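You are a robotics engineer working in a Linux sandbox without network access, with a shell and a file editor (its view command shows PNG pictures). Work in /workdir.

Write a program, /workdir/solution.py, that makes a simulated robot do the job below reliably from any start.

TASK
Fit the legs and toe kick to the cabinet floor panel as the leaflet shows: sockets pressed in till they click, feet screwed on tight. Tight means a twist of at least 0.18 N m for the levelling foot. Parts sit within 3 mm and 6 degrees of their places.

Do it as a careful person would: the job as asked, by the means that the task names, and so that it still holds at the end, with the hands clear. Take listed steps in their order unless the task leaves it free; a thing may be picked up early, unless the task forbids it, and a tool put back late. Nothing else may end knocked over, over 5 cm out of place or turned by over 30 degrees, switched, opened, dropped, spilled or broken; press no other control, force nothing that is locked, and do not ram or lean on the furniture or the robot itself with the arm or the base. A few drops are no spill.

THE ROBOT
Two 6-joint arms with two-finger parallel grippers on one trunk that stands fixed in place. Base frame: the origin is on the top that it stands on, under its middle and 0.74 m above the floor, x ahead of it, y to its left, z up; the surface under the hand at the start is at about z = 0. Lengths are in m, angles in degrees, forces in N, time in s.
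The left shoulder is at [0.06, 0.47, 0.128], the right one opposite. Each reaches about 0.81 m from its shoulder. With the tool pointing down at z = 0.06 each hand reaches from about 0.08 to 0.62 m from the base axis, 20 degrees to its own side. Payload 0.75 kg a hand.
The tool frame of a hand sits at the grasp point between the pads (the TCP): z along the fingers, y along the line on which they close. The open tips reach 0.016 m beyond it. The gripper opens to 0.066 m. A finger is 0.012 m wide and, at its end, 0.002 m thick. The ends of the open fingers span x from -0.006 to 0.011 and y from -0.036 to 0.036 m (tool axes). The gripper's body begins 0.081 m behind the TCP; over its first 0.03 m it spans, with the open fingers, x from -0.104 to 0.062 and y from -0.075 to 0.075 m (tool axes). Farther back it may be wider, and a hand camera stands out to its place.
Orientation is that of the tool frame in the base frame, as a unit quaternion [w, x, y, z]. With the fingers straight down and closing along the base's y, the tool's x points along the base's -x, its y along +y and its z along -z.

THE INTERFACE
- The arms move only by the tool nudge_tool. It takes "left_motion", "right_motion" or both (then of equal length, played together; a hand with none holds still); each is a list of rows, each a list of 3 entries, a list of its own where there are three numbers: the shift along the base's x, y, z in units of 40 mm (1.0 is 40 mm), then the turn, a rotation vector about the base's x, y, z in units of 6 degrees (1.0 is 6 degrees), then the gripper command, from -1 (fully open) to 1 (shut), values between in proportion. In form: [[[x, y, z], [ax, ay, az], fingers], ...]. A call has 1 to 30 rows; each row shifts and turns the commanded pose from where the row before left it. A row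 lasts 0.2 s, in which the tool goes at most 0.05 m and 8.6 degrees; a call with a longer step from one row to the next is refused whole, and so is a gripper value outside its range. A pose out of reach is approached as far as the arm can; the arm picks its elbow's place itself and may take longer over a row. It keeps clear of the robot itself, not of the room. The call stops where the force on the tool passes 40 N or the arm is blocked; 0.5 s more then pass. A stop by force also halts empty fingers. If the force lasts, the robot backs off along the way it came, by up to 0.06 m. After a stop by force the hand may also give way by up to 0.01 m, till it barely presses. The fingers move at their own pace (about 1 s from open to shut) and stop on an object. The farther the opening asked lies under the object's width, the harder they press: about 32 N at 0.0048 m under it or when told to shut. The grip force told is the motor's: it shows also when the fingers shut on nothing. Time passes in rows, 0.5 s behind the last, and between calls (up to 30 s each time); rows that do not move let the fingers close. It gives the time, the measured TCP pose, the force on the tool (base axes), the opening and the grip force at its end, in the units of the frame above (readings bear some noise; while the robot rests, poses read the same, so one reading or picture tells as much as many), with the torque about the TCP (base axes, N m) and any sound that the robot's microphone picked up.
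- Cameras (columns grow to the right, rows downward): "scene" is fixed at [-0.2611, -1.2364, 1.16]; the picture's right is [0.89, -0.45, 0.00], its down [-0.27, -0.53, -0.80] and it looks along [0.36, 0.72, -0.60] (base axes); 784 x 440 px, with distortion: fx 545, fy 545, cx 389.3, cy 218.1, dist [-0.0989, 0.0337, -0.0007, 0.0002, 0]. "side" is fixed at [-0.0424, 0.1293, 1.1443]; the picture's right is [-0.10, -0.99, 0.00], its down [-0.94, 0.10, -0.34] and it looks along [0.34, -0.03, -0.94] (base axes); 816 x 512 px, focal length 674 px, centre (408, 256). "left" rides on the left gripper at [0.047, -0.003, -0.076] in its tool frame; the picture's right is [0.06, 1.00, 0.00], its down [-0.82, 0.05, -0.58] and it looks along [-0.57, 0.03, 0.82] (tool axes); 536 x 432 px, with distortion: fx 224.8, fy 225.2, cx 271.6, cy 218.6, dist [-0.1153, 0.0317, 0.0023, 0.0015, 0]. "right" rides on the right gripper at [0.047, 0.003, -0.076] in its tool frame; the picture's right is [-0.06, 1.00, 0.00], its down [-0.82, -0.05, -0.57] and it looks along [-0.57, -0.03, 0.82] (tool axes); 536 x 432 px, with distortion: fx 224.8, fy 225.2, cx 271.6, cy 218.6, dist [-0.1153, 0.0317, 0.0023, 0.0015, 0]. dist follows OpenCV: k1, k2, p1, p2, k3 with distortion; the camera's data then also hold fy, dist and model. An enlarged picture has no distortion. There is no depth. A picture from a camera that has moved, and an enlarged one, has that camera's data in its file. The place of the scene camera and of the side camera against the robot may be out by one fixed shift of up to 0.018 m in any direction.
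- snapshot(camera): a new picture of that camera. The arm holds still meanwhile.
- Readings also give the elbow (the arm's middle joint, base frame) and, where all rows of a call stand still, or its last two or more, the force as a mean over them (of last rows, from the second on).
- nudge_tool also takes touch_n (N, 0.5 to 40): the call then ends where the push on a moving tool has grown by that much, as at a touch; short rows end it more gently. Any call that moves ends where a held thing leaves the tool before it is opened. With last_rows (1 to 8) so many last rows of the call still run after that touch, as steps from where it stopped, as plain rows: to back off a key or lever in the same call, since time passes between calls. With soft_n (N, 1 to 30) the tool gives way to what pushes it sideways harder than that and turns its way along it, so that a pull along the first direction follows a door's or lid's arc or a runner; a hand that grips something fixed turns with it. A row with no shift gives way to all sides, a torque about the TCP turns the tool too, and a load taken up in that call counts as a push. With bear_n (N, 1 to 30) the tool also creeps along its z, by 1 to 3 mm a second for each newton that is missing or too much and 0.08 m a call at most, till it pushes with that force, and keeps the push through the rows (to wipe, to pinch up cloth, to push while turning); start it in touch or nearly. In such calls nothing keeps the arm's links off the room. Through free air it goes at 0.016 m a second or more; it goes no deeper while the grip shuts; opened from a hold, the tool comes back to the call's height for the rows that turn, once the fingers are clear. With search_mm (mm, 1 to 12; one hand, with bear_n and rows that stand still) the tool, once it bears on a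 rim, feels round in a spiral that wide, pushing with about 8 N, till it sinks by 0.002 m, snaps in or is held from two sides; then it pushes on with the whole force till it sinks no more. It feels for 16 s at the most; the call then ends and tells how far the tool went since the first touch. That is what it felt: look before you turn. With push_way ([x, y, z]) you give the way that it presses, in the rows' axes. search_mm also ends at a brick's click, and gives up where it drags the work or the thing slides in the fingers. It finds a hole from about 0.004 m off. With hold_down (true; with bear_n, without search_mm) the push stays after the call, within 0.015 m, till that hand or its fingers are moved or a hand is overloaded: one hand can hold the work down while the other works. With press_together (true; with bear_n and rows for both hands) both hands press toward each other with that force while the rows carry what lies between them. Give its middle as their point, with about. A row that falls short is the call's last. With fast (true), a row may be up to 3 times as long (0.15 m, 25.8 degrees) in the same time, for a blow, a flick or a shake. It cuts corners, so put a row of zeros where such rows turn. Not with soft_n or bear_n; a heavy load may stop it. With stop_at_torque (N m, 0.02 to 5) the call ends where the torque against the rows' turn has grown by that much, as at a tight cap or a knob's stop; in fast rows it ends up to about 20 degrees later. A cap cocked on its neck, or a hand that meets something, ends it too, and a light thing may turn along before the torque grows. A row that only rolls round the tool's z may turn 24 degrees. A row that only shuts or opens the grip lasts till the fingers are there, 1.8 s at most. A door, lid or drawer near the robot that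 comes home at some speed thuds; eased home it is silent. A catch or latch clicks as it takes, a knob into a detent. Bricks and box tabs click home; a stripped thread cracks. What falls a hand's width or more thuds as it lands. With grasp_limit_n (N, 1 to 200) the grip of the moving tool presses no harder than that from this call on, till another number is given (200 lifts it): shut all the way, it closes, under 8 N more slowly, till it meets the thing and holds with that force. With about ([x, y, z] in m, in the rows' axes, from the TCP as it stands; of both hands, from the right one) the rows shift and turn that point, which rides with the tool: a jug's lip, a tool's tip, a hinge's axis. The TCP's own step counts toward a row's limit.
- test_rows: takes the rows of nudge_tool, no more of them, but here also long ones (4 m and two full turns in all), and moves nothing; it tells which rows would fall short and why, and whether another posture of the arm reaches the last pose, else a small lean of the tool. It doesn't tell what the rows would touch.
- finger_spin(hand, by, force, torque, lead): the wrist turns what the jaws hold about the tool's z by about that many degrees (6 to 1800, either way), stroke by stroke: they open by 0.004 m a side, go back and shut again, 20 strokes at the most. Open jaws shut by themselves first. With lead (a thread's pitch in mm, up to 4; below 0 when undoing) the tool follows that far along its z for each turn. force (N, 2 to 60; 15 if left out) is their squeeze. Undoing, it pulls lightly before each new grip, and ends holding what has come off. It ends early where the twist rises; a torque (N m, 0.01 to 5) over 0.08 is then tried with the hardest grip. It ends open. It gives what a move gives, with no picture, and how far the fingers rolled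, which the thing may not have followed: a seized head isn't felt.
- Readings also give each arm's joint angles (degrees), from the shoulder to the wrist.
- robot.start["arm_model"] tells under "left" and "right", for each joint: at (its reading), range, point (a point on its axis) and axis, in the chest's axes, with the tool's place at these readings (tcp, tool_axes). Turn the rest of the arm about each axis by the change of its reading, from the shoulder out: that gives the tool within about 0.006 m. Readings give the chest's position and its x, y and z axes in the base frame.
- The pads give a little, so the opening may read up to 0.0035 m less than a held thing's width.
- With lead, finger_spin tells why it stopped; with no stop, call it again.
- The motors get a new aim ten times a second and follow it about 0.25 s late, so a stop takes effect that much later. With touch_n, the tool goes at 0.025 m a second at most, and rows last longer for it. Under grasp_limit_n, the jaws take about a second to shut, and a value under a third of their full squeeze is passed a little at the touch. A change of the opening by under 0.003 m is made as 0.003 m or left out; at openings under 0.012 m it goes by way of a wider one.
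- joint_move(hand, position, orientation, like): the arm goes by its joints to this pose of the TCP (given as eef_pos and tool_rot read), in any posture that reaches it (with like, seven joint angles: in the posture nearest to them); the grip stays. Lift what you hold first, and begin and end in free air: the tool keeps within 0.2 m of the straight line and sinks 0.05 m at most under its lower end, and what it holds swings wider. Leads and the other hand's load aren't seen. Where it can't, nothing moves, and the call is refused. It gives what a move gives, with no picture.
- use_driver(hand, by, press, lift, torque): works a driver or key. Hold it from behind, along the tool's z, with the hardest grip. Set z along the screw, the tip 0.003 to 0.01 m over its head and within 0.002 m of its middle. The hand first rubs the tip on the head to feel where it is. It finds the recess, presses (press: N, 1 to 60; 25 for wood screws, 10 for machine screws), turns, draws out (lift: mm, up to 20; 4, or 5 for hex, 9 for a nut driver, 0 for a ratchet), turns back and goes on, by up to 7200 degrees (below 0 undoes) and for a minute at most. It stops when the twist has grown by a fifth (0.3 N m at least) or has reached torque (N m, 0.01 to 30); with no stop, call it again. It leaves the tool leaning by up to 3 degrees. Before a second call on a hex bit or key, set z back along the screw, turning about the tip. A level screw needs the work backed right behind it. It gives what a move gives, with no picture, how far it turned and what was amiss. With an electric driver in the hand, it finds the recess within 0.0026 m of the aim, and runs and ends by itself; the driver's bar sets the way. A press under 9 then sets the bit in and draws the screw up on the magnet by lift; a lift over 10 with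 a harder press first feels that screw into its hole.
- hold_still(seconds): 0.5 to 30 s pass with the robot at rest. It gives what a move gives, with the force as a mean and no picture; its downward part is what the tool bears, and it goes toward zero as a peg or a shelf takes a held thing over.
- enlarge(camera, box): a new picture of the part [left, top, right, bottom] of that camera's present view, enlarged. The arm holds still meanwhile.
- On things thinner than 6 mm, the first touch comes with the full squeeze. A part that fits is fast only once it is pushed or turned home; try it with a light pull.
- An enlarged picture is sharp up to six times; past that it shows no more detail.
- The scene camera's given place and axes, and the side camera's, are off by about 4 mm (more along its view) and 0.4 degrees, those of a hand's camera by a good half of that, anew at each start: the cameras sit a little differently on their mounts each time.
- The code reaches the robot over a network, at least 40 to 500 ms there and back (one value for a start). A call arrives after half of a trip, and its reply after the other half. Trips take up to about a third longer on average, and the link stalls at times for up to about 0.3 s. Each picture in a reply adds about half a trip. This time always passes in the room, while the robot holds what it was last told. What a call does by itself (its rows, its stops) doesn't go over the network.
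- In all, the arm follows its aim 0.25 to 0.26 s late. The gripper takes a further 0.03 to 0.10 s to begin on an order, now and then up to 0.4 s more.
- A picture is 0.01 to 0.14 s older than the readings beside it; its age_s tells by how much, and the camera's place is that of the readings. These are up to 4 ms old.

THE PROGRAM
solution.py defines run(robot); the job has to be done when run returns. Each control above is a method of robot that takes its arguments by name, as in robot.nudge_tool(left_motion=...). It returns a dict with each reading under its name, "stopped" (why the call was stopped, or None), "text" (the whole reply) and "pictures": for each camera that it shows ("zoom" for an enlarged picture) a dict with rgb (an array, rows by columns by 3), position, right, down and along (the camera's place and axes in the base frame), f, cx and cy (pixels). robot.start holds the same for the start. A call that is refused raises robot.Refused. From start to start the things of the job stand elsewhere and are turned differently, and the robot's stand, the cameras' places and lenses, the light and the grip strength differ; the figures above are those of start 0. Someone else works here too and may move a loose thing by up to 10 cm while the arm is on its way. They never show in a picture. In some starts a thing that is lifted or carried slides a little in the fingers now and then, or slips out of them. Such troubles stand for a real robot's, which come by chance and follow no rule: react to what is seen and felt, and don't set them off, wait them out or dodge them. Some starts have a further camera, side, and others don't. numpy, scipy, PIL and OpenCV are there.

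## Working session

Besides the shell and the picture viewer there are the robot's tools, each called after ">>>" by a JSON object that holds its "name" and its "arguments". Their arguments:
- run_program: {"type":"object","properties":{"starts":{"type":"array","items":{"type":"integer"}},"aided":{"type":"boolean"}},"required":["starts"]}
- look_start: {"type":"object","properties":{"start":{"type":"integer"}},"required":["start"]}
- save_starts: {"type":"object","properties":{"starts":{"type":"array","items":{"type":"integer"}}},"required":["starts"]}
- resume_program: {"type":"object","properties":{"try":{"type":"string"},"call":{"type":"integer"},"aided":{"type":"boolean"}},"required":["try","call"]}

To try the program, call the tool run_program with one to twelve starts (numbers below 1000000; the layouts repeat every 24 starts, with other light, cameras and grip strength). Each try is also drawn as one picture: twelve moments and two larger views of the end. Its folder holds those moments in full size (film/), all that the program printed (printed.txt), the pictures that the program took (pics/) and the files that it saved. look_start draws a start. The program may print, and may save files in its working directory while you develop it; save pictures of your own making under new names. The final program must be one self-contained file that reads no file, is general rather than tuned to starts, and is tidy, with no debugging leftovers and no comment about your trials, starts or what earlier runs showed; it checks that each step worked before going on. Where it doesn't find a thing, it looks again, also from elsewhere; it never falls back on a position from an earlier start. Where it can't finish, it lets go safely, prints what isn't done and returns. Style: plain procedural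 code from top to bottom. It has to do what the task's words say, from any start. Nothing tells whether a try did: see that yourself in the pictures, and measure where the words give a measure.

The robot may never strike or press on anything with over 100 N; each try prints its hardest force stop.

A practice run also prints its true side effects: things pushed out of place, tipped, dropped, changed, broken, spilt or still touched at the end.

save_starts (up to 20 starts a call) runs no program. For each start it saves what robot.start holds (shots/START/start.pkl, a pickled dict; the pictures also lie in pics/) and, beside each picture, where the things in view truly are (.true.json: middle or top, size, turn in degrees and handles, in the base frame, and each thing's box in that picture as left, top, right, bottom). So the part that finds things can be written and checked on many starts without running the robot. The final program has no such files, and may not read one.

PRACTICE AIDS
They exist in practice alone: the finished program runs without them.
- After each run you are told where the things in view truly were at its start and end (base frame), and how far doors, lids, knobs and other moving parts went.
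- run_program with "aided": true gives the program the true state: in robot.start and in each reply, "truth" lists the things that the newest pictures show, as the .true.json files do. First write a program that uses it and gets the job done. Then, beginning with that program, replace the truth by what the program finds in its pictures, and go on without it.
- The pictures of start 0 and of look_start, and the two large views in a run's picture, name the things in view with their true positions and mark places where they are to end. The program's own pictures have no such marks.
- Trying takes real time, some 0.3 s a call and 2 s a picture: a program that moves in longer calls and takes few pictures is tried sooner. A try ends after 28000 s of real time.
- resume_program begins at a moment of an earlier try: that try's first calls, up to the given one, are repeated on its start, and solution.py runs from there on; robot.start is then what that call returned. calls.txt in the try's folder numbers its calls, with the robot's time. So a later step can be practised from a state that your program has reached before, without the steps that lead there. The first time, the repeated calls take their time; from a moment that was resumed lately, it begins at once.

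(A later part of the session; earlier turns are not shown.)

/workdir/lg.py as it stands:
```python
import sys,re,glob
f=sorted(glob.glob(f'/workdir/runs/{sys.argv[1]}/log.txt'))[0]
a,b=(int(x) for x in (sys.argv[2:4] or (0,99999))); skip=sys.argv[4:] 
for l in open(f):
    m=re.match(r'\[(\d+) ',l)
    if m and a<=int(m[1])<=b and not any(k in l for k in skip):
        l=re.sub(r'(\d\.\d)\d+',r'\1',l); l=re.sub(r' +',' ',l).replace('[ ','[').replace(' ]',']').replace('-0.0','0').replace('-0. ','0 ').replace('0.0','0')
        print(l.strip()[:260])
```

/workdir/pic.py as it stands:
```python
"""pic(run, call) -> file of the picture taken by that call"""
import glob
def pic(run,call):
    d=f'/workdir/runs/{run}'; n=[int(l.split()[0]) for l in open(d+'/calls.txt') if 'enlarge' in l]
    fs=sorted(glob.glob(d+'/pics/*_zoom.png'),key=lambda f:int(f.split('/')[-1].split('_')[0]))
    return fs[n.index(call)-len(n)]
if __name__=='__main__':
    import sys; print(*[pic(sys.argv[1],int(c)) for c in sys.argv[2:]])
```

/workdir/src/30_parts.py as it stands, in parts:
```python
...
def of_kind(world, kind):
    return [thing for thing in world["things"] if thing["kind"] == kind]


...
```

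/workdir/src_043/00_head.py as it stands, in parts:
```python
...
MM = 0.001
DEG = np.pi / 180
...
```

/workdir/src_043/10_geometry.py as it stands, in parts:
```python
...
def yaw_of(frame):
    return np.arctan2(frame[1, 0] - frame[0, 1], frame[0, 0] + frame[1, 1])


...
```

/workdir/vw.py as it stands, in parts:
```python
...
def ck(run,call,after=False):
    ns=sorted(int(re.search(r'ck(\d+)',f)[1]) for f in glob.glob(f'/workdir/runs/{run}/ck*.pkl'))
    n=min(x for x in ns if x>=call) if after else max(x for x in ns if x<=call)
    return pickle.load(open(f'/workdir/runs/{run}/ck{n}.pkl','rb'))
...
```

>>> {"name": "run_program", "arguments": {"starts": [168,170,171,172,173,176,177,178,181,183,184,191]}}

```text
start 168: the program ran to its end; ended at 1443 s after 704 calls; force stops 0; side effects: none; picture: runs/046_start168/film.png
truly, at the start (base frame, m): cabinet floor panel middle [0.369, 0.125, 0.009], turned -89.0 degrees; square leg middle [0.474, -0.389, 0.044], turned 87.0 degrees; square leg middle [0.435, -0.194, 0.044], turned 23.0 degrees; square leg middle [0.373, -0.256, 0.044], turned 166.0 degrees; square leg middle [0.404, -0.138, 0.044], turned -123.0 degrees; toe kick clip middle [0.239, 0.338, 0.015], turned 88.0 degrees; toe kick clip middle [0.411, 0.355, 0.015], turned 173.0 degrees; toe kick board middle [0.38, 0.52, 0.056], turned 0.0 degrees; leg socket middle [0.317, 0.447, 0.018], turned 94.0 degrees; levelling foot middle [0.25, -0.284, 0.018], turned -42.0 degrees; leg socket middle [0.152, 0.285, 0.018], turned -23.0 degrees; levelling foot middle [0.144, -0.105, 0.018], turned 14.0 degrees; leg socket middle [0.491, 0.372, 0.018], turned -91.0 degrees; levelling foot middle [0.446, -0.32, 0.018], turned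 -141.0 degrees; leg socket middle [0.379, 0.631, 0.018], turned 95.0 degrees; levelling foot middle [0.251, -0.145, 0.018], turned -101.0 degrees
truly, at the end (base frame, m): cabinet floor panel middle [0.369, 0.125, 0.009], turned -89.0 degrees; square leg middle [0.273, -0.001, 0.068], turned 179.0 degrees; square leg middle [0.269, 0.249, 0.068], turned 90.0 degrees; square leg middle [0.383, 0.0, 0.068], turned -180.0 degrees; square leg middle [0.379, 0.251, 0.068], turned 89.0 degrees; toe kick clip middle [0.396, 0.0, 0.059], turned -92.0 degrees; toe kick clip middle [0.391, 0.25, 0.059], turned -92.0 degrees; toe kick board middle [0.428, 0.124, 0.064], turned -89.0 degrees; leg socket middle [0.383, 0.001, 0.027], turned -89.0 degrees; levelling foot middle [0.273, -0.001, 0.108], turned -41.0 degrees; leg socket middle [0.269, 0.249, 0.027], turned 1.0 degrees; levelling foot middle [0.269, 0.249, 0.108], turned 55.0 degrees; leg socket middle [0.273, -0.001, 0.027], turned -179.0 degrees; levelling foot middle [0.379, 0.251, 0.108], turned -49.0 degrees; leg socket middle [0.379, 0.251, 0.027], turned 1.0 degrees; levelling foot middle [0.383, 0.0, 0.108], turned -101.0 degrees

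start 170: the program ran to its end; ended at 1404 s after 759 calls; force stops 0; side effects: none; picture: runs/046_start170/film.png
truly, at the start (base frame, m): cabinet floor panel middle [0.317, -0.071, 0.009], turned -178.0 degrees; square leg middle [0.301, -0.5, 0.044], turned 141.0 degrees; square leg middle [0.434, -0.367, 0.044], turned -103.0 degrees; square leg middle [0.271, -0.278, 0.044], turned -10.0 degrees; square leg middle [0.139, -0.327, 0.044], turned -108.0 degrees; toe kick clip middle [0.487, 0.143, 0.015], turned -18.0 degrees; toe kick clip middle [0.605, 0.237, 0.015], turned 70.0 degrees; toe kick board middle [0.401, 0.467, 0.046], turned 35.0 degrees; leg socket middle [0.189, 0.192, 0.018], turned -88.0 degrees; levelling foot middle [0.551, -0.417, 0.018], turned -10.0 degrees; leg socket middle [0.197, 0.311, 0.018], turned 42.0 degrees; levelling foot middle [0.427, -0.48, 0.018], turned 68.0 degrees; leg socket middle [0.333, 0.149, 0.018], turned 61.0 degrees; levelling foot middle [0.448, -0.294, 0.018], turned 108.0 degrees; leg socket middle [0.358, 0.28, 0.018], turned -117.0 degrees; levelling foot middle [0.289, -0.409, 0.018], turned -144.0 degrees
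truly, at the end (base frame, m): cabinet floor panel middle [0.317, -0.068, 0.009], turned -178.0 degrees; square leg middle [0.442, -0.077, 0.068], turned -179.0 degrees; square leg middle [0.192, -0.084, 0.068], turned 0.0 degrees; square leg middle [0.439, 0.034, 0.068], turned -90.0 degrees; square leg middle [0.189, 0.026, 0.068], turned -90.0 degrees; toe kick clip middle [0.192, -0.096, 0.059], turned -180.0 degrees; toe kick clip middle [0.442, -0.09, 0.059], turned -179.0 degrees; toe kick board middle [0.318, -0.128, 0.064], turned -179.0 degrees; leg socket middle [0.439, 0.033, 0.027], turned -88.0 degrees; levelling foot middle [0.189, 0.026, 0.108], turned 81.0 degrees; leg socket middle [0.189, 0.026, 0.027], turned 2.0 degrees; levelling foot middle [0.192, -0.084, 0.108], turned 158.0 degrees; leg socket middle [0.442, -0.077, 0.027], turned 2.0 degrees; levelling foot middle [0.442, -0.077, 0.108], turned 108.0 degrees; leg socket middle [0.192, -0.084, 0.027], turned -178.0 degrees; levelling foot middle [0.439, 0.034, 0.108], turned -143.0 degrees

start 171: the program ran to its end; ended at 1428 s after 809 calls; force stops 0; side effects: none; picture: runs/046_start171/film.png
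truly, at the start (base frame, m): cabinet floor panel middle [0.341, -0.03, 0.009], turned -90.0 degrees; square leg middle [0.328, -0.534, 0.044], turned -78.0 degrees; square leg middle [0.228, -0.551, 0.044], turned -146.0 degrees; square leg middle [0.157, -0.147, 0.044], turned -103.0 degrees; square leg middle [0.467, -0.258, 0.044], turned 14.0 degrees; toe kick clip middle [0.211, 0.217, 0.015], turned -44.0 degrees; toe kick clip middle [0.592, 0.273, 0.015], turned 8.0 degrees; toe kick board middle [0.38, 0.37, 0.056], turned 0.0 degrees; leg socket middle [0.146, -0.058, 0.018], turned -123.0 degrees; levelling foot middle [0.051, -0.223, 0.018], turned -70.0 degrees; leg socket middle [0.361, 0.484, 0.018], turned -153.0 degrees; levelling foot middle [0.426, -0.395, 0.018], turned 79.0 degrees; leg socket middle [0.435, 0.193, 0.018], turned 65.0 degrees; levelling foot middle [0.296, -0.328, 0.018], turned -33.0 degrees; leg socket middle [0.313, 0.302, 0.018], turned -81.0 degrees; levelling foot middle [0.248, -0.459, 0.018], turned 147.0 degrees
truly, at the end (base frame, m): cabinet floor panel middle [0.341, -0.03, 0.009], turned -90.0 degrees; square leg middle [0.354, -0.155, 0.068], turned 0.0 degrees; square leg middle [0.353, 0.095, 0.068], turned -91.0 degrees; square leg middle [0.244, -0.155, 0.068], turned -90.0 degrees; square leg middle [0.242, 0.094, 0.068], turned 89.0 degrees; toe kick clip middle [0.365, 0.095, 0.059], turned -91.0 degrees; toe kick clip middle [0.366, -0.155, 0.059], turned -91.0 degrees; toe kick board middle [0.4, -0.03, 0.064], turned -90.0 degrees; leg socket middle [0.352, 0.095, 0.027], turned -90.0 degrees; levelling foot middle [0.244, -0.155, 0.108], turned -113.0 degrees; leg socket middle [0.242, 0.094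, 0.027], turned -180.0 degrees; levelling foot middle [0.242, 0.094, 0.108], turned 123.0 degrees; leg socket middle [0.354, -0.155, 0.027], turned 0.0 degrees; levelling foot middle [0.353, 0.095, 0.108], turned -33.0 degrees; leg socket middle [0.244, -0.156, 0.027], turned 90.0 degrees; levelling foot middle [0.354, -0.155, 0.108], turned -168.0 degrees

start 172: the program ran to its end; ended at 1360 s after 756 calls; force stops 0; side effects: none; picture: runs/046_start172/film.png
truly, at the start (base frame, m): cabinet floor panel middle [0.294, -0.039, 0.009], turned -3.0 degrees; square leg middle [0.401, -0.267, 0.044], turned -18.0 degrees; square leg middle [0.238, -0.307, 0.044], turned -111.0 degrees; square leg middle [0.281, -0.234, 0.044], turned -143.0 degrees; square leg middle [0.527, -0.267, 0.044], turned 162.0 degrees; toe kick clip middle [0.292, 0.288, 0.015], turned 33.0 degrees; toe kick clip middle [0.453, 0.268, 0.015], turned -103.0 degrees; toe kick board middle [0.38, 0.37, 0.056], turned 0.0 degrees; leg socket middle [0.323, 0.178, 0.018], turned 62.0 degrees; levelling foot middle [0.257, -0.465, 0.018], turned 34.0 degrees; leg socket middle [0.053, 0.241, 0.018], turned -7.0 degrees; levelling foot middle [0.388, -0.471, 0.018], turned -106.0 degrees; leg socket middle [0.494, 0.176, 0.018], turned -142.0 degrees; levelling foot middle [0.469, -0.37, 0.018], turned 83.0 degrees; leg socket middle [0.641, 0.209, 0.018], turned -47.0 degrees; levelling foot middle [0.319, -0.359, 0.018], turned -150.0 degrees
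truly, at the end (base frame, m): cabinet floor panel middle [0.295, -0.039, 0.009], turned -3.0 degrees; square leg middle [0.414, -0.143, 0.068], turned -4.0 degrees; square leg middle [0.165, -0.131, 0.068], turned -94.0 degrees; square leg middle [0.171, -0.021, 0.068], turned -94.0 degrees; square leg middle [0.42, -0.033, 0.068], turned -94.0 degrees; toe kick clip middle [0.171, -0.008, 0.059], turned -4.0 degrees; toe kick clip middle [0.421, -0.021, 0.059], turned -5.0 degrees; toe kick board middle [0.298, 0.02, 0.064], turned -3.0 degrees; leg socket middle [0.415, -0.143, 0.027], turned -3.0 degrees; levelling foot middle [0.171, -0.021, 0.108], turned 121.0 degrees; leg socket middle [0.17, -0.021, 0.027], turned -3.0 degrees; levelling foot middle [0.414, -0.143, 0.108], turned -64.0 degrees; leg socket middle [0.165, -0.131, 0.027], turned 177.0 degrees; levelling foot middle [0.165, -0.131, 0.108], turned 169.0 degrees; leg socket middle [0.42, -0.033, 0.027], turned -93.0 degrees; levelling foot middle [0.42, -0.033, 0.108], turned -156.0 degrees

start 173: the program ran to its end; ended at 1383 s after 700 calls; force stops 0; side effects: none; picture: runs/046_start173/film.png
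truly, at the start (base frame, m): cabinet floor panel middle [0.354, 0.022, 0.009], turned -90.0 degrees; square leg middle [0.271, -0.322, 0.044], turned 119.0 degrees; square leg middle [0.533, -0.316, 0.044], turned 105.0 degrees; square leg middle [0.158, -0.081, 0.044], turned 54.0 degrees; square leg middle [0.089, -0.07, 0.044], turned -74.0 degrees; toe kick clip middle [0.273, 0.554, 0.015], turned -117.0 degrees; toe kick clip middle [0.538, 0.361, 0.015], turned -105.0 degrees; toe kick board middle [0.38, 0.47, 0.056], turned 0.0 degrees; leg socket middle [0.148, 0.073, 0.018], turned -161.0 degrees; levelling foot middle [0.452, -0.204, 0.018], turned 169.0 degrees; leg socket middle [0.07, 0.314, 0.018], turned -46.0 degrees; levelling foot middle [0.215, -0.207, 0.018], turned 106.0 degrees; leg socket middle [0.238, 0.322, 0.018], turned -2.0 degrees; levelling foot middle [0.187, -0.294, 0.018], turned 134.0 degrees; leg socket middle [0.325, 0.293, 0.018], turned -98.0 degrees; levelling foot middle [0.344, -0.265, 0.018], turned -27.0 degrees
truly, at the end (base frame, m): cabinet floor panel middle [0.353, 0.021, 0.009], turned -90.0 degrees; square leg middle [0.256, -0.104, 0.068], turned 178.0 degrees; square leg middle [0.365, 0.146, 0.068], turned 88.0 degrees; square leg middle [0.366, -0.104, 0.068], turned -1.0 degrees; square leg middle [0.255, 0.146, 0.068], turned 178.0 degrees; toe kick clip middle [0.378, -0.104, 0.059], turned -91.0 degrees; toe kick clip middle [0.378, 0.146, 0.059], turned -92.0 degrees; toe kick board middle [0.413, 0.021, 0.064], turned -90.0 degrees; leg socket middle [0.366, -0.104, 0.027], turned -180.0 degrees; levelling foot middle [0.366, 0.146, 0.108], turned 123.0 degrees; leg socket middle [0.256, -0.104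, 0.027], turned -90.0 degrees; levelling foot middle [0.255, 0.146, 0.108], turned -77.0 degrees; leg socket middle [0.365, 0.146, 0.027], turned 0.0 degrees; levelling foot middle [0.256, -0.104, 0.108], turned 139.0 degrees; leg socket middle [0.255, 0.146, 0.027], turned -90.0 degrees; levelling foot middle [0.366, -0.104, 0.108], turned -32.0 degrees

start 176: the program ran to its end; ended at 1217 s after 673 calls; force stops 0; side effects: none; picture: runs/046_start176/film.png
truly, at the start (base frame, m): cabinet floor panel middle [0.336, 0.059, 0.009], turned -91.0 degrees; square leg middle [0.099, -0.021, 0.044], turned -92.0 degrees; square leg middle [0.16, -0.235, 0.044], turned -109.0 degrees; square leg middle [0.284, -0.192, 0.044], turned 88.0 degrees; square leg middle [0.429, -0.203, 0.044], turned 90.0 degrees; toe kick clip middle [0.46, 0.302, 0.015], turned -126.0 degrees; toe kick clip middle [0.504, 0.423, 0.015], turned 41.0 degrees; toe kick board middle [0.421, 0.56, 0.046], turned 168.0 degrees; leg socket middle [0.105, 0.127, 0.018], turned 60.0 degrees; levelling foot middle [0.606, -0.294, 0.018], turned 88.0 degrees; leg socket middle [0.317, 0.399, 0.018], turned -52.0 degrees; levelling foot middle [0.534, -0.148, 0.018], turned -24.0 degrees; leg socket middle [0.315, 0.282, 0.018], turned -85.0 degrees; levelling foot middle [0.301, -0.326, 0.018], turned 141.0 degrees; leg socket middle [0.104, 0.226, 0.018], turned 19.0 degrees; levelling foot middle [0.284, -0.432, 0.018], turned -165.0 degrees
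truly, at the end (base frame, m): cabinet floor panel middle [0.337, 0.059, 0.009], turned -91.0 degrees; square leg middle [0.351, 0.184, 0.068], turned -92.0 degrees; square leg middle [0.237, -0.065, 0.068], turned -93.0 degrees; square leg middle [0.241, 0.185, 0.068], turned -3.0 degrees; square leg middle [0.347, -0.066, 0.068], turned 177.0 degrees; toe kick clip middle [0.364, 0.183, 0.059], turned -92.0 degrees; toe kick clip middle [0.36, -0.067, 0.059], turned -93.0 degrees; toe kick board middle [0.397, 0.057, 0.064], turned -91.0 degrees; leg socket middle [0.241, 0.185, 0.027], turned 89.0 degrees; levelling foot middle [0.351, 0.184, 0.108], turned 132.0 degrees; leg socket middle [0.347, -0.066, 0.027], turned -91.0 degrees; levelling foot middle [0.241, 0.185, 0.108], turned 18.0 degrees; leg socket middle [0.35, 0.184, 0.027], turned -91.0 degrees; levelling foot middle [0.237, -0.065, 0.108], turned -175.0 degrees; leg socket middle [0.237, -0.065, 0.027], turned -1.0 degrees; levelling foot middle [0.347, -0.066, 0.108], turned -122.0 degrees

start 177: the program ran to its end; ended at 1403 s after 756 calls; force stops 0; side effects: none; picture: runs/046_start177/film.png
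truly, at the start (base frame, m): cabinet floor panel middle [0.34, -0.05, 0.009], turned -90.0 degrees; square leg middle [0.202, -0.47, 0.044], turned -32.0 degrees; square leg middle [0.446, -0.285, 0.044], turned 43.0 degrees; square leg middle [0.502, -0.271, 0.044], turned 13.0 degrees; square leg middle [0.054, -0.273, 0.044], turned -107.0 degrees; toe kick clip middle [0.242, 0.196, 0.015], turned 156.0 degrees; toe kick clip middle [0.341, 0.266, 0.015], turned 36.0 degrees; toe kick board middle [0.518, 0.174, 0.046], turned 89.0 degrees; leg socket middle [0.116, 0.141, 0.018], turned 114.0 degrees; levelling foot middle [0.487, -0.395, 0.018], turned 86.0 degrees; leg socket middle [0.139, 0.255, 0.018], turned 3.0 degrees; levelling foot middle [0.32, -0.522, 0.018], turned -17.0 degrees; leg socket middle [0.251, 0.455, 0.018], turned -149.0 degrees; levelling foot middle [0.574, -0.408, 0.018], turned 97.0 degrees; leg socket middle [0.471, 0.468, 0.018], turned 158.0 degrees; levelling foot middle [0.119, -0.184, 0.018], turned 162.0 degrees
truly, at the end (base frame, m): cabinet floor panel middle [0.34, -0.051, 0.009], turned -90.0 degrees; square leg middle [0.353, 0.074, 0.068], turned 0.0 degrees; square leg middle [0.242, 0.075, 0.068], turned 88.0 degrees; square leg middle [0.242, -0.175, 0.068], turned 89.0 degrees; square leg middle [0.352, -0.175, 0.068], turned 179.0 degrees; toe kick clip middle [0.366, 0.075, 0.059], turned -89.0 degrees; toe kick clip middle [0.365, -0.175, 0.059], turned -90.0 degrees; toe kick board middle [0.4, -0.049, 0.064], turned -90.0 degrees; leg socket middle [0.352, -0.176, 0.027], turned 90.0 degrees; levelling foot middle [0.242, -0.175, 0.108], turned 130.0 degrees; leg socket middle [0.242, -0.175, 0.027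], turned 0.0 degrees; levelling foot middle [0.353, 0.074, 0.108], turned 74.0 degrees; leg socket middle [0.352, 0.074, 0.027], turned 180.0 degrees; levelling foot middle [0.352, -0.175, 0.108], turned 141.0 degrees; leg socket middle [0.242, 0.075, 0.027], turned 90.0 degrees; levelling foot middle [0.242, 0.075, 0.108], turned 162.0 degrees

start 178: the program ran to its end; ended at 1365 s after 740 calls; force stops 0; side effects: none; picture: runs/046_start178/film.png
truly, at the start (base frame, m): cabinet floor panel middle [0.293, 0.052, 0.009], turned 180.0 degrees; square leg middle [0.367, -0.301, 0.044], turned -21.0 degrees; square leg middle [0.442, -0.138, 0.044], turned -42.0 degrees; square leg middle [0.201, -0.137, 0.044], turned 33.0 degrees; square leg middle [0.206, -0.255, 0.044], turned 119.0 degrees; toe kick clip middle [0.419, 0.339, 0.015], turned -146.0 degrees; toe kick clip middle [0.387, 0.239, 0.015], turned -81.0 degrees; toe kick board middle [0.423, 0.513, 0.046], turned -2.0 degrees; leg socket middle [0.173, 0.278, 0.018], turned 95.0 degrees; levelling foot middle [0.199, -0.377, 0.018], turned -108.0 degrees; leg socket middle [0.216, 0.438, 0.018], turned -153.0 degrees; levelling foot middle [0.347, -0.162, 0.018], turned -136.0 degrees; leg socket middle [0.297, 0.279, 0.018], turned -117.0 degrees; levelling foot middle [0.536, -0.363, 0.018], turned -61.0 degrees; leg socket middle [0.511, 0.396, 0.018], turned 64.0 degrees; levelling foot middle [0.418, -0.408, 0.018], turned -13.0 degrees
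truly, at the end (base frame, m): cabinet floor panel middle [0.293, 0.052, 0.009], turned 180.0 degrees; square leg middle [0.419, 0.149, 0.068], turned 88.0 degrees; square leg middle [0.168, 0.04, 0.068], turned -2.0 degrees; square leg middle [0.418, 0.039, 0.068], turned 88.0 degrees; square leg middle [0.169, 0.15, 0.068], turned 178.0 degrees; toe kick clip middle [0.168, 0.027, 0.059], turned 179.0 degrees; toe kick clip middle [0.418, 0.027, 0.059], turned 179.0 degrees; toe kick board middle [0.293, -0.008, 0.064], turned 180.0 degrees; leg socket middle [0.419, 0.149, 0.027], turned 90.0 degrees; levelling foot middle [0.418, 0.039, 0.108], turned 29.0 degrees; leg socket middle [0.418, 0.039, 0.027], turned 180.0 degrees; levelling foot middle [0.168, 0.04, 0.108], turned -92.0 degrees; leg socket middle [0.168, 0.04, 0.027], turned 180.0 degrees; levelling foot middle [0.169, 0.15, 0.108], turned 28.0 degrees; leg socket middle [0.169, 0.15, 0.027], turned 0.0 degrees; levelling foot middle [0.419, 0.149, 0.108], turned 121.0 degrees

start 181: the program ran to its end; ended at 1918 s after 915 calls; force stops 0; side effects: none; picture: runs/046_start181/film.png
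truly, at the start (base frame, m): cabinet floor panel middle [0.366, 0.01, 0.009], turned -89.0 degrees; square leg middle [0.153, 0.051, 0.044], turned 22.0 degrees; square leg middle [0.16, -0.362, 0.044], turned -85.0 degrees; square leg middle [0.097, -0.337, 0.044], turned 150.0 degrees; square leg middle [0.305, -0.328, 0.044], turned -122.0 degrees; toe kick clip middle [0.534, 0.249, 0.015], turned -161.0 degrees; toe kick clip middle [0.236, 0.265, 0.015], turned -142.0 degrees; toe kick board middle [0.38, 0.47, 0.056], turned 0.0 degrees; leg socket middle [0.62, 0.281, 0.018], turned 90.0 degrees; levelling foot middle [0.264, -0.237, 0.018], turned 113.0 degrees; leg socket middle [0.482, 0.59, 0.018], turned -51.0 degrees; levelling foot middle [0.373, -0.253, 0.018], turned 109.0 degrees; leg socket middle [0.372, 0.367, 0.018], turned 154.0 degrees; levelling foot middle [0.478, -0.251, 0.018], turned -22.0 degrees; leg socket middle [0.062, 0.296, 0.018], turned 102.0 degrees; levelling foot middle [0.146, -0.065, 0.018], turned 136.0 degrees
truly, at the end (base frame, m): cabinet floor panel middle [0.366, 0.011, 0.009], turned -89.0 degrees; square leg middle [0.266, 0.134, 0.068], turned -1.0 degrees; square leg middle [0.376, 0.136, 0.068], turned -91.0 degrees; square leg middle [0.379, -0.114, 0.068], turned 179.0 degrees; square leg middle [0.269, -0.116, 0.068], turned -91.0 degrees; toe kick clip middle [0.392, -0.115, 0.059], turned -91.0 degrees; toe kick clip middle [0.389, 0.135, 0.059], turned -91.0 degrees; toe kick board middle [0.426, 0.01, 0.064], turned -89.0 degrees; leg socket middle [0.269, -0.116, 0.027], turned 1.0 degrees; levelling foot middle [0.379, -0.114, 0.108], turned 113.0 degrees; leg socket middle [0.376, 0.136,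 0.027], turned -89.0 degrees; levelling foot middle [0.269, -0.116, 0.108], turned 108.0 degrees; leg socket middle [0.379, -0.114, 0.027], turned 91.0 degrees; levelling foot middle [0.266, 0.135, 0.108], turned -24.0 degrees; leg socket middle [0.266, 0.134, 0.027], turned -179.0 degrees; levelling foot middle [0.376, 0.136, 0.108], turned 179.0 degrees

start 183: the program ran to its end; ended at 1230 s after 688 calls; force stops 0; side effects: none; picture: runs/046_start183/film.png
truly, at the start (base frame, m): cabinet floor panel middle [0.335, 0.018, 0.009], turned -91.0 degrees; square leg middle [0.32, -0.224, 0.044], turned -54.0 degrees; square leg middle [0.229, -0.215, 0.044], turned 11.0 degrees; square leg middle [0.528, -0.08, 0.044], turned -115.0 degrees; square leg middle [0.261, -0.304, 0.044], turned 146.0 degrees; toe kick clip middle [0.405, 0.304, 0.015], turned -164.0 degrees; toe kick clip middle [0.578, 0.398, 0.015], turned -110.0 degrees; toe kick board middle [0.38, 0.47, 0.056], turned 0.0 degrees; leg socket middle [0.27, 0.302, 0.018], turned -135.0 degrees; levelling foot middle [0.266, -0.442, 0.018], turned -144.0 degrees; leg socket middle [0.138, 0.256, 0.018], turned 140.0 degrees; levelling foot middle [0.157, -0.307, 0.018], turned 65.0 degrees; leg socket middle [0.037, 0.28, 0.018], turned 178.0 degrees; levelling foot middle [0.449, -0.302, 0.018], turned 83.0 degrees; leg socket middle [0.329, 0.562, 0.018], turned -124.0 degrees; levelling foot middle [0.345, -0.449, 0.018], turned 0.0 degrees
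truly, at the end (base frame, m): cabinet floor panel middle [0.335, 0.018, 0.009], turned -91.0 degrees; square leg middle [0.235, -0.105, 0.068], turned -2.0 degrees; square leg middle [0.239, 0.145, 0.068], turned -93.0 degrees; square leg middle [0.349, 0.143, 0.068], turned 178.0 degrees; square leg middle [0.345, -0.107, 0.068], turned 177.0 degrees; toe kick clip middle [0.362, 0.142, 0.059], turned -92.0 degrees; toe kick clip middle [0.357, -0.107, 0.059], turned -92.0 degrees; toe kick board middle [0.394, 0.017, 0.064], turned -91.0 degrees; leg socket middle [0.239, 0.145, 0.027], turned 179.0 degrees; levelling foot middle [0.235, -0.105, 0.108], turned -101.0 degrees; leg socket middle [0.349, 0.143, 0.027], turned 179.0 degrees; levelling foot middle [0.35, 0.143, 0.109], turned 63.0 degrees; leg socket middle [0.235, -0.105, 0.027], turned 179.0 degrees; levelling foot middle [0.239, 0.145, 0.108], turned 82.0 degrees; leg socket middle [0.345, -0.107, 0.027], turned -91.0 degrees; levelling foot middle [0.345, -0.107, 0.108], turned 39.0 degrees

start 184: the program ran to its end; ended at 1586 s after 816 calls; force stops 0; side effects: none; picture: runs/046_start184/film.png
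truly, at the start (base frame, m): cabinet floor panel middle [0.315, 0.15, 0.009], turned -90.0 degrees; square leg middle [0.419, -0.107, 0.044], turned 23.0 degrees; square leg middle [0.177, -0.105, 0.044], turned -79.0 degrees; square leg middle [0.5, -0.123, 0.044], turned -20.0 degrees; square leg middle [0.353, -0.334, 0.044], turned 92.0 degrees; toe kick clip middle [0.414, 0.405, 0.015], turned -37.0 degrees; toe kick clip middle [0.608, 0.443, 0.015], turned -48.0 degrees; toe kick board middle [0.38, 0.57, 0.056], turned 0.0 degrees; leg socket middle [0.104, 0.293, 0.018], turned 126.0 degrees; levelling foot middle [0.247, -0.27, 0.018], turned 98.0 degrees; leg socket middle [0.291, 0.658, 0.018], turned -158.0 degrees; levelling foot middle [0.361, -0.206, 0.018], turned 21.0 degrees; leg socket middle [0.528, 0.664, 0.018], turned 113.0 degrees; levelling foot middle [0.26, -0.119, 0.018], turned -14.0 degrees; leg socket middle [0.287, 0.435, 0.018], turned -75.0 degrees; levelling foot middle [0.098, -0.16, 0.018], turned -65.0 degrees
truly, at the end (base frame, m): cabinet floor panel middle [0.314, 0.149, 0.009], turned -90.0 degrees; square leg middle [0.324, 0.024, 0.068], turned 90.0 degrees; square leg middle [0.327, 0.274, 0.068], turned 0.0 degrees; square leg middle [0.217, 0.275, 0.068], turned -2.0 degrees; square leg middle [0.215, 0.024, 0.068], turned 178.0 degrees; toe kick clip middle [0.34, 0.274, 0.059], turned -90.0 degrees; toe kick clip middle [0.337, 0.024, 0.059], turned -90.0 degrees; toe kick board middle [0.372, 0.149, 0.064], turned -91.0 degrees; leg socket middle [0.327, 0.274, 0.027], turned 180.0 degrees; levelling foot middle [0.215, 0.024, 0.108], turned 141.0 degrees; leg socket middle [0.325, 0.024, 0.027], turned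 180.0 degrees; levelling foot middle [0.324, 0.024, 0.108], turned 21.0 degrees; leg socket middle [0.215, 0.025, 0.027], turned 90.0 degrees; levelling foot middle [0.327, 0.274, 0.108], turned -148.0 degrees; leg socket middle [0.217, 0.275, 0.027], turned -90.0 degrees; levelling foot middle [0.217, 0.275, 0.108], turned 112.0 degrees

start 191: the program ran to its end; ended at 1518 s after 699 calls; force stops 0; side effects: none; picture: runs/046_start191/film.png
truly, at the start (base frame, m): cabinet floor panel middle [0.375, 0.056, 0.009], turned -98.0 degrees; square leg middle [0.372, -0.248, 0.044], turned 171.0 degrees; square leg middle [0.241, -0.388, 0.044], turned -53.0 degrees; square leg middle [0.175, -0.155, 0.044], turned -33.0 degrees; square leg middle [0.533, -0.17, 0.044], turned -9.0 degrees; toe kick clip middle [0.558, 0.341, 0.015], turned -23.0 degrees; toe kick clip middle [0.453, 0.31, 0.015], turned 47.0 degrees; toe kick board middle [0.38, 0.47, 0.056], turned 0.0 degrees; leg socket middle [0.272, 0.294, 0.018], turned -107.0 degrees; levelling foot middle [0.043, -0.259, 0.018], turned 62.0 degrees; leg socket middle [0.101, 0.301, 0.018], turned 69.0 degrees; levelling foot middle [0.449, -0.206, 0.018], turned 13.0 degrees; leg socket middle [0.136, 0.172, 0.018], turned -110.0 degrees; levelling foot middle [0.231, -0.297, 0.018], turned -169.0 degrees; leg socket middle [0.363, 0.367, 0.018], turned 25.0 degrees; levelling foot middle [0.403, -0.43, 0.018], turned -73.0 degrees
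truly, at the end (base frame, m): cabinet floor panel middle [0.376, 0.056, 0.009], turned -98.0 degrees; square leg middle [0.405, 0.178, 0.068], turned 170.0 degrees; square leg middle [0.37, -0.07, 0.068], turned -9.0 degrees; square leg middle [0.261, -0.054, 0.068], turned -10.0 degrees; square leg middle [0.296, 0.193, 0.068], turned -10.0 degrees; toe kick clip middle [0.417, 0.176, 0.059], turned -100.0 degrees; toe kick clip middle [0.382, -0.072, 0.059], turned -99.0 degrees; toe kick board middle [0.433, 0.047, 0.064], turned -98.0 degrees; leg socket middle [0.37, -0.07, 0.027], turned 172.0 degrees; levelling foot middle [0.261, -0.054, 0.108], turned 55.0 degrees; leg socket middle [0.405, 0.178, 0.027], turned 82.0 degrees; levelling foot middle [0.405, 0.178, 0.108], turned -40.0 degrees; leg socket middle [0.261, -0.055, 0.027], turned -98.0 degrees; levelling foot middle [0.37, -0.07, 0.108], turned -177.0 degrees; leg socket middle [0.296, 0.193, 0.027], turned -8.0 degrees; levelling foot middle [0.296, 0.193, 0.108], turned 9.0 degrees
```

```bash
cd /workdir; for r in runs/046_*; do echo "== $r $(cat $r/printed.txt | wc -c)"; grep -E "lost|failed|stopped|no plan|sweep again|dropped" $r/log.txt | cut -c1-150 | head -14; done; grep -E "screwed|centre" runs/046_start183/log.txt | cut -c1-120
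```

```text
== runs/046_start168 0
[461 896]   call nudge_tool {'stop_at_torque': 0.25} | stopped in row 21 (left hand): the torque grew by the amount asked; the commanded pose is now t
[513 1014]   call nudge_tool {'stop_at_torque': 0.25} | stopped in row 20 (left hand): the torque grew by the amount asked; the commanded pose is now 
[607 1242]   call nudge_tool {'stop_at_torque': 0.25} | stopped in row 16 (left hand): the torque grew by the amount asked; the commanded pose is now 
[677 1402]   call nudge_tool {'stop_at_torque': 0.25} | stopped in row 20 (left hand): the torque grew by the amount asked; the commanded pose is now 
== runs/046_start170 0
[481 806]   call nudge_tool {'stop_at_torque': 0.25} | stopped in row 20 (right hand): the torque grew by the amount asked; the commanded pose is now 
[543 929]   call nudge_tool {'stop_at_torque': 0.25} | stopped in row 21 (left hand): the torque grew by the amount asked; the commanded pose is now t
[620 1110]   call nudge_tool {'stop_at_torque': 0.25} | stopped in row 28 (right hand): the torque grew by the amount asked; the commanded pose is now
[721 1343]   call nudge_tool {'stop_at_torque': 0.25} | stopped in row 3 (left hand): the torque grew by the amount asked; the commanded pose is now t
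[724 1346]   call nudge_tool {'stop_at_torque': 0.25} | stopped in row 3 (left hand): the torque grew by the amount asked; the commanded pose is now t
[727 1350]   call nudge_tool {'stop_at_torque': 0.25} | stopped in row 3 (left hand): the torque grew by the amount asked; the commanded pose is now t
== runs/046_start171 0
[442 728]   failed to fit
[469 775]   failed to fit
[514 851] lost foot [ 0.05 -0.22 -0.  ]
[567 971]   call nudge_tool {'stop_at_torque': 0.25} | stopped in row 22 (right hand): the torque grew by the amount asked; the commanded pose is now 
[626 1080]   call nudge_tool {'stop_at_torque': 0.25} | stopped in row 19 (right hand): the torque grew by the amount asked; the commanded pose is now
[708 1236]   call nudge_tool {'stop_at_torque': 0.25} | stopped in row 20 (left hand): the torque grew by the amount asked; the commanded pose is now 
[779 1378]   call nudge_tool {'stop_at_torque': 0.25} | stopped in row 21 (left hand): the torque grew by the amount asked; the commanded pose is now 
== runs/046_start172 0
[467 791]   call nudge_tool {'stop_at_torque': 0.25} | stopped in row 21 (right hand): the torque grew by the amount asked; the commanded pose is now 
[529 918]   call nudge_tool {'stop_at_torque': 0.25} | stopped in row 21 (left hand): the torque grew by the amount asked; the commanded pose is now t
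[616 1064]   call nudge_tool {'stop_at_torque': 0.25} | stopped in row 21 (right hand): the torque grew by the amount asked; the commanded pose is now
[624 1073] lost foot [ 0.32 -0.36  0.  ]
[709 1279]   call nudge_tool {'stop_at_torque': 0.25} | stopped in row 29 (right hand): the torque grew by the amount asked; the commanded pose is now
[718 1295]   call nudge_tool {'stop_at_torque': 0.25} | stopped in row 3 (right hand): the torque grew by the amount asked; the commanded pose is now 
[721 1299]   call nudge_tool {'stop_at_torque': 0.25} | stopped in row 3 (right hand): the torque grew by the amount asked; the commanded pose is now 
[724 1302]   call nudge_tool {'stop_at_torque': 0.25} | stopped in row 3 (right hand): the torque grew by the amount asked; the commanded pose is now 
== runs/046_start173 0
[474 895]   call nudge_tool {'stop_at_torque': 0.25} | stopped in row 20 (right hand): the torque grew by the amount asked; the commanded pose is now 
[527 1011]   call nudge_tool {'stop_at_torque': 0.25} | stopped in row 20 (right hand): the torque grew by the amount asked; the commanded pose is now
[594 1163]   call nudge_tool {'stop_at_torque': 0.25} | stopped in row 21 (left hand): the torque grew by the amount asked; the commanded pose is now 
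[671 1332]   call nudge_tool {'stop_at_torque': 0.25} | stopped in row 20 (left hand): the torque grew by the amount asked; the commanded pose is now 
== runs/046_start176 0
[373 604]   call nudge_tool {} | stopped in row 7 (left hand): the held thing left the tool; the commanded pose is now the measured one
[373 604]   failed to fit
[374 606] lost board [0.42 0.56 0.16]
[374 606] checkpoint dropped
[459 786]   call nudge_tool {'stop_at_torque': 0.25} | stopped in row 20 (right hand): the torque grew by the amount asked; the commanded pose is now 
[508 887]   call nudge_tool {'stop_at_torque': 0.25} | stopped in row 20 (right hand): the torque grew by the amount asked; the commanded pose is now 
[574 1033]   call nudge_tool {'stop_at_torque': 0.25} | stopped in row 21 (left hand): the torque grew by the amount asked; the commanded pose is now 
[644 1173]   call nudge_tool {'stop_at_torque': 0.25} | stopped in row 21 (left hand): the torque grew by the amount asked; the commanded pose is now 
== runs/046_start177 0
[256 432] lost leg [ 0.21 -0.47  0.  ]
[267 465] lost leg [ 0.21 -0.47  0.  ]
[279 504] lost leg [ 0.21 -0.47  0.  ]
[498 909]   call nudge_tool {'stop_at_torque': 0.25} | stopped in row 20 (right hand): the torque grew by the amount asked; the commanded pose is now 
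[555 1019]   call nudge_tool {'stop_at_torque': 0.25} | stopped in row 21 (right hand): the torque grew by the amount asked; the commanded pose is now
[619 1154]   call nudge_tool {'stop_at_torque': 0.25} | stopped in row 20 (left hand): the torque grew by the amount asked; the commanded pose is now 
[682 1291]   call nudge_tool {'stop_at_torque': 0.25} | stopped in row 20 (left hand): the torque grew by the amount asked; the commanded pose is now 
== runs/046_start178 0
[139 251] lost socket [ 0.21  0.44 -0.  ]
[464 786]   call nudge_tool {'stop_at_torque': 0.25} | stopped in row 21 (left hand): the torque grew by the amount asked; the commanded pose is now t
[537 942]   call nudge_tool {'stop_at_torque': 0.25} | stopped in row 21 (left hand): the torque grew by the amount asked; the commanded pose is now t
[602 1085]   call nudge_tool {'stop_at_torque': 0.25} | stopped in row 20 (left hand): the torque grew by the amount asked; the commanded pose is now 
[709 1321]   call nudge_tool {'stop_at_torque': 0.25} | stopped in row 4 (left hand): the torque grew by the amount asked; the commanded pose is now t
== runs/046_start181 0
[80 208] sweep again
[193 450] lost socket [ 0.37  0.36 -0.  ]
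[200 468] sweep again
[343 781] sweep again
[457 998] lost leg [ 0.15 -0.36  0.  ]
[667 1398]   call nudge_tool {'stop_at_torque': 0.25} | stopped in row 20 (right hand): the torque grew by the amount asked; the commanded pose is now
[723 1517]   call nudge_tool {'stop_at_torque': 0.25} | stopped in row 21 (right hand): the torque grew by the amount asked; the commanded pose is now
[778 1644]   call nudge_tool {'stop_at_torque': 0.25} | stopped in row 21 (left hand): the torque grew by the amount asked; the commanded pose is now 
[846 1795]   call nudge_tool {'stop_at_torque': 0.25} | stopped in row 21 (left hand): the torque grew by the amount asked; the commanded pose is now 
== runs/046_start183 0
[467 792]   call nudge_tool {'stop_at_torque': 0.25} | stopped in row 19 (right hand): the torque grew by the amount asked; the commanded pose is now 
[523 907]   call nudge_tool {'stop_at_torque': 0.25} | stopped in row 21 (right hand): the torque grew by the amount asked; the commanded pose is now 
[592 1048]   call nudge_tool {'stop_at_torque': 0.25} | stopped in row 20 (left hand): the torque grew by the amount asked; the commanded pose is now 
[659 1185]   call nudge_tool {'stop_at_torque': 0.25} | stopped in row 20 (left hand): the torque grew by the amount asked; the commanded pose is now 
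== runs/046_start184 0
[221 409] lost leg [0.33 0.02 0.03]
[487 912]   call nudge_tool {'stop_at_torque': 0.25} | stopped in row 21 (left hand): the torque grew by the amount asked; the commanded pose is now t
[554 1052]   call nudge_tool {'stop_at_torque': 0.25} | stopped in row 20 (left hand): the torque grew by the amount asked; the commanded pose is now 
[631 1228]   call nudge_tool {'stop_at_torque': 0.25} | stopped in row 21 (left hand): the torque grew by the amount asked; the commanded pose is now 
[702 1394]   call nudge_tool {'stop_at_torque': 0.25} | stopped in row 21 (left hand): the torque grew by the amount asked; the commanded pose is now 
== runs/046_start191 0
[471 981]   call nudge_tool {'stop_at_torque': 0.25} | stopped in row 20 (right hand): the torque grew by the amount asked; the commanded pose is now 
[527 1110]   call nudge_tool {'stop_at_torque': 0.25} | stopped in row 20 (right hand): the torque grew by the amount asked; the commanded pose is now
[596 1282]   call nudge_tool {'stop_at_torque': 0.25} | stopped in row 20 (left hand): the torque grew by the amount asked; the commanded pose is now 
[669 1460]   call nudge_tool {'stop_at_torque': 0.25} | stopped in row 22 (left hand): the torque grew by the amount asked; the commanded pose is now 
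[476 801]   screwed True 1088 0.1 True None
[529 911]   screwed True 1088 0.2 True None
[600 1055]   screwed True 1088 0.6 True None
[665 1189]   screwed True 1088 0.3 True None
[669 1197] centre foot 1 [ 0.19  0.47 -8.7  -0.1   0.01 -0.  ] None None
[672 1201] centre foot 3 [-0.01  0.3  -8.7  -0.06 -0.02 -0.  ] None None
[676 1209] centre foot 0 [ 0.93 -0.23 -8.32  0.01 -0.02 -0.  ] None None
[679 1213] centre foot 2 [ 0.45 -0.03 -8.52  0.02  0.06  0.  ] None None
[685 1224] centre board 0 [ 0.87  0.18 -2.12 -0.04  0.04 -0.2 ] None None
```

```bash
cd /workdir && python lg.py 046_start176 364 400 turn | cut -c1-200 | head -40; echo; python lg.py 046_start171 415 520 turn checkpoint settle | cut -c1-170 | awk '!/ in (far|near|held)/ || NR%6==0' | head -70
```

```text
[364 582] left clip 0.9 [0 0 -0.2 0 0 0] 0.9
[365 582] panel True 1.0 0.6 [1.7 -0.3 0.6 0 0 -0.2]
[365 582] seated clip 1 True [-0.3 1.1 -0.7 0 0 0.2] None
[365 582] checkpoint loop
[365 582] checkpoint loop
[365 582] plan board 3.0 3.0 left 0 0 [0.4 0.5 0.] [0.4 0 0]
[368 593] across 1.4 [1.1 0 -0.1 0 0 -0.] 1
[370 598] seen board 0.7 [-1.1 0. 0.8 0 0 -0.2] 0.7
[371 600] settle [0 -0.1 -0.2] [0 0.1 -0.2] [-0.2 0.5 0.3 0 0 -0.2]
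[372 602] gap 15.7 [-0.2 0.3 -0.4 0 -0.2 0.2]
[373 604] call nudge_tool {} | stopped in row 7 (left hand): the held thing left the tool; the commanded pose is now the measured one
[373 604] failed to fit
[374 606] lost board [0.4 0.5 0.1]
[374 606] checkpoint dropped
[374 606] look again at [0.4 0.5 0.]
[381 622] found [('board', np.float64(1.3), [0.4, 0.5, 0]), ('board', np.float64(1.1), [0.4, 0.5, 0]), ('board', np.float64(1.0), [0.4, 0.5, 0]), ('board', np.float64(0.5), [0.4, 0, 0]), ('board', np.
[381 622] checkpoint loop
[381 622] plan board 3.1 3.1 left 0 0 [0.4 0.5 0.] [0.4 0 0]
[384 633] across 1.4 [0.5 0 -0.2 0 0 0] -1
[386 639] seen board 0.7 [2.1 -0.2 0.8 0 0 0] 0.7
[387 640] settle [0.8 -0.4 -0.6] [-0.1 -0.1 0.1] [-0.2 0.5 0.3 0 0 0.2]
[388 642] gap 15.7 [-1.0 0.5 0.3 0 0.1 0.1]
[392 657] panel True 1.0 0.7 [-1.5 0 0 0 0 0.4]
[394 660] load board 0.7 [0 0 -1.4 -0.6 -0.1 0.1] 0.7
[395 660] panel False 1.2 0.9 [0.2 0.3 -0.7 0 0 -0.1]
[396 661] settle [-0.3 -0.6 0.2] [0.1 -0.1 -0.1] [-0.1 0.5 -0.3 0 0 0.2]
[396 661] checkpoint over
[398 663] in far [-1.7 1.8 12.5 0.1 0.5 0.2] [11.9 -13.1 -0.6] [0 -0.5 -0.1 0 0.3 -0.2] 6.0
[399 664] in near [-1.5 1.6 12.7 0 0.5 0] [-0.2 -0.7 -3.5] [0 -0.2 0 0 -0.2 -0.2] 3.0
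[400 666] in near [0.7 -0.4 12.6 -0.3 0.1 0] [-3. 2.4 -3.5] [0 0. 0 0 0 -0.2] 3.0

[416 677] seen board 0.5 [0.2 -0.4 1.1 0 0 -0.3] 0.5
[418 680] gap 15.7 [0.2 1.0 -0.7 0.2 -0.1 0.1]
[421 689] load board 0.7 [0.3 -0.2 -0.7 -0.7 0.6 0.2] 0.7
[424 692] down [-0.9 0.4 -0.7 0.1 -0.2 -0.1]
[428 700] across 1.1 [-0.4 1.6 -2.3 0.5 0 0] 78
[428 700] plan board 2.8 2.8 right 0 0 [0.1 0. -0.] [0.4 0 0]
[431 710] across 1.0 [0.3 0.2 2.2 -0.6 0 0.2] 76
[433 716] seen board 0.4 [1.0 -0.7 0.3 0 0 -0.1] 0.4
[437 722] gap 15.7 [-0.5 0.2 0.7 -0.4 0.5 0.1]
[439 726] panel True 1.0 0.6 [0.7 0.3 1.2 0 0 0]
[441 728] load board 0.6 [1.7 -3.6 -3.7 0.9 -1.2 -0.1] 0.5
[442 728] panel False 1.1 0.8 [0 -0.9 0 0 0 -0.2]
[442 728] failed to fit
[445 736] load board 0.6 [0 -0.1 1.0 -1.0 0 0] 0.6
[451 744] down [-0.1 -0.2 2.8 0.1 0 0]
[455 751] across 1.1 [-0.4 -1.4 -3.1 -0.9 -0.1 0] 70
[455 751] plan board 3.7 6.6 right 0 0 [0.1 0 -0.] [0.4 0 0]
[457 756] across 1.0 [-0.1 -0.9 -0.7 -0.7 0 0.] 74
[459 762] seen board 0.5 [0.7 0.1 0.1 0. 0 -0.1] 0.5
[464 768] gap 15.7 [-0.6 -0.6 -0.7 -0.2 0 0.1]
[466 773] panel True 1.0 0.6 [0.2 0.2 -0.2 0 0 0.1]
[468 775] load board 0.6 [0.1 2.3 1.9 1.7 -0.3 0.3] 0.5
[469 775] panel False 1.0 0.8 [-0.4 0.2 0. 0 0 0]
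[469 775] failed to fit
[472 784] load board 0.7 [0.5 0.2 0.2 0.2 0.1 -0.1] 0.7
[475 788] down [1.2 0.8 -0.2 0.2 0.1 -0.1]
[479 795] across 1.1 [-0.4 -0.3 -1.4 0 0.4 -0.1] 86
[479 795] plan board 9.1 inf right 0 0 [0.3 0 0] [0.4 0 0]
[481 800] across 1.2 [0 0.3 -0.5 0 0.2 0] 85
[483 806] seen board 0.6 [0.5 -1.0 0 0 0 0] 0.6
[486 810] gap 15.7 [0.2 -1.0 -1.7 -0.4 0.5 -0.1]
[488 815] panel True 1.0 0.6 [0.2 0.5 0 0 0 0.1]
[490 818] load board 0.6 [0.7 0 0.4 0 -1.1 0.3] 0.6
[491 818] panel False 1.0 0.8 [-0.2 0 0.3 0 0 0]
[499 827] in near [-0.9 0. 11.9 0 0.4 0] [10.1 12.7 -0.9] [0 -0.3 -0.2 0 0.5 0.2] 3.0
[505 834] in held [0 -1.0 -3.6 -0.1 0.1 0] [15.0 18.8 3.1] [0 0.4 -0.3 0 0.9 0] 7.8
[507 837] inserted board True True -4.0 misses 0 force 6
[511 844] across 1.2 [1.4 -1.6 -0.1 -0.8 0 0] 58
[512 844] panel True 1.0 0.6 [0.5 0 -1.8 0 0.1 -0.1]
[512 844] seated board 0 True [0.3 0. -2.0 0 -0.1 0] None
[512 844] plan foot 0 0 right 0 0 [0 -0.2 -0.] [0.3 -0.1 0.1]
[514 851] seen foot 0.3 [0.5 4.3 1.9 0 0 0.] 0.2
[514 851] lost foot [0 -0.2 -0.]
[514 851] look again at [0 -0.2 -0.]
```

```bash
cd /workdir && grep -E "plan board|lost board|found \[\('board" runs/046_start176/log.txt | cut -c1-220; python - <<'EOF'
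from vw import *
for n in (365,381):
    w=ck('046_start176',n); b=of_kind(w,'board')[0]; print(n,(b['pose'][:3,3]/MM).round(1),round(yaw_of(b['pose'])/DEG,1))
EOF
grep -l "left the tool" runs/*/log.txt | while read f; do echo $f; grep -B3 -A3 "left the tool" $f | grep -E "gap|left the tool|lost|plan" | cut -c1-140; done | head -60
```

```text
[62 133]   found [('board', np.float64(1.38), [0.419, 0.56, 0.001]), ('foot', np.float64(1.17), [0.312, -0.319, 0.001]), ('socket', np.float64(1.16), [0.317, 0.29, -0.001]), ('clip', np.float64(1.16), [0.513, 0.424, 0.00
[365 582] plan board 3.0 3.0 left 0 0 [0.42 0.56 0.  ] [0.41 0.07 0.02]
[374 606] lost board [0.42 0.56 0.16]
[381 622]   found [('board', np.float64(1.3), [0.42, 0.561, 0.001]), ('board', np.float64(1.17), [0.411, 0.562, 0.007]), ('board', np.float64(1.08), [0.462, 0.554, -0.003]), ('board', np.float64(0.5), [0.413, 0.066, 0.01
[381 622] plan board 3.1 3.1 left 0 0 [0.42 0.56 0.  ] [0.41 0.07 0.02]
365 [419.  560.1   0.8] 168.8
381 [419.9 561.2   1. ] 169.3
runs/030_start30/log.txt
[427 807]   gap 15.6 [-0.68 -0.08 -1.84 -0.05  0.42  0.3 ]
[428 809]   call nudge_tool {} | stopped in row 5 (left hand): the held thing left the tool; the commanded pose is now the measured one
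[429 812] lost board [0.38 0.48 0.11]
runs/031_start55/log.txt
[484 815]   gap 15.6 [ 0.17  0.64 -0.85  0.08 -0.13 -0.2 ]
[485 817]   call nudge_tool {} | stopped in row 6 (left hand): the held thing left the tool; the commanded pose is now the measured one
[486 819] lost board [0.41 0.1  0.1 ]
runs/031_start56/log.txt
[412 655]   gap 15.5 [-0.2   0.12 -0.67  0.1   0.02  0.06]
[413 657]   call nudge_tool {} | stops so far: 2, the hardest at 41 N stopped in row 5 (left hand): the held thing left the tool; the comman
[414 659] lost board [0.42 0.56 0.1 ]
runs/045_start150/log.txt
[745 1280]   gap 15.6 [-1.    1.35 -2.84  0.51  0.54  0.22]
[746 1282]   call nudge_tool {} | stopped in row 5 (left hand): the held thing left the tool; the commanded pose is now the measured one
[747 1284] lost board [0.28 0.02 0.12]
runs/046_start176/log.txt
[372 602]   gap 15.7 [-0.23  0.37 -0.44 -0.02 -0.23  0.26]
[373 604]   call nudge_tool {} | stopped in row 7 (left hand): the held thing left the tool; the commanded pose is now the measured one
[374 606] lost board [0.42 0.56 0.16]
```

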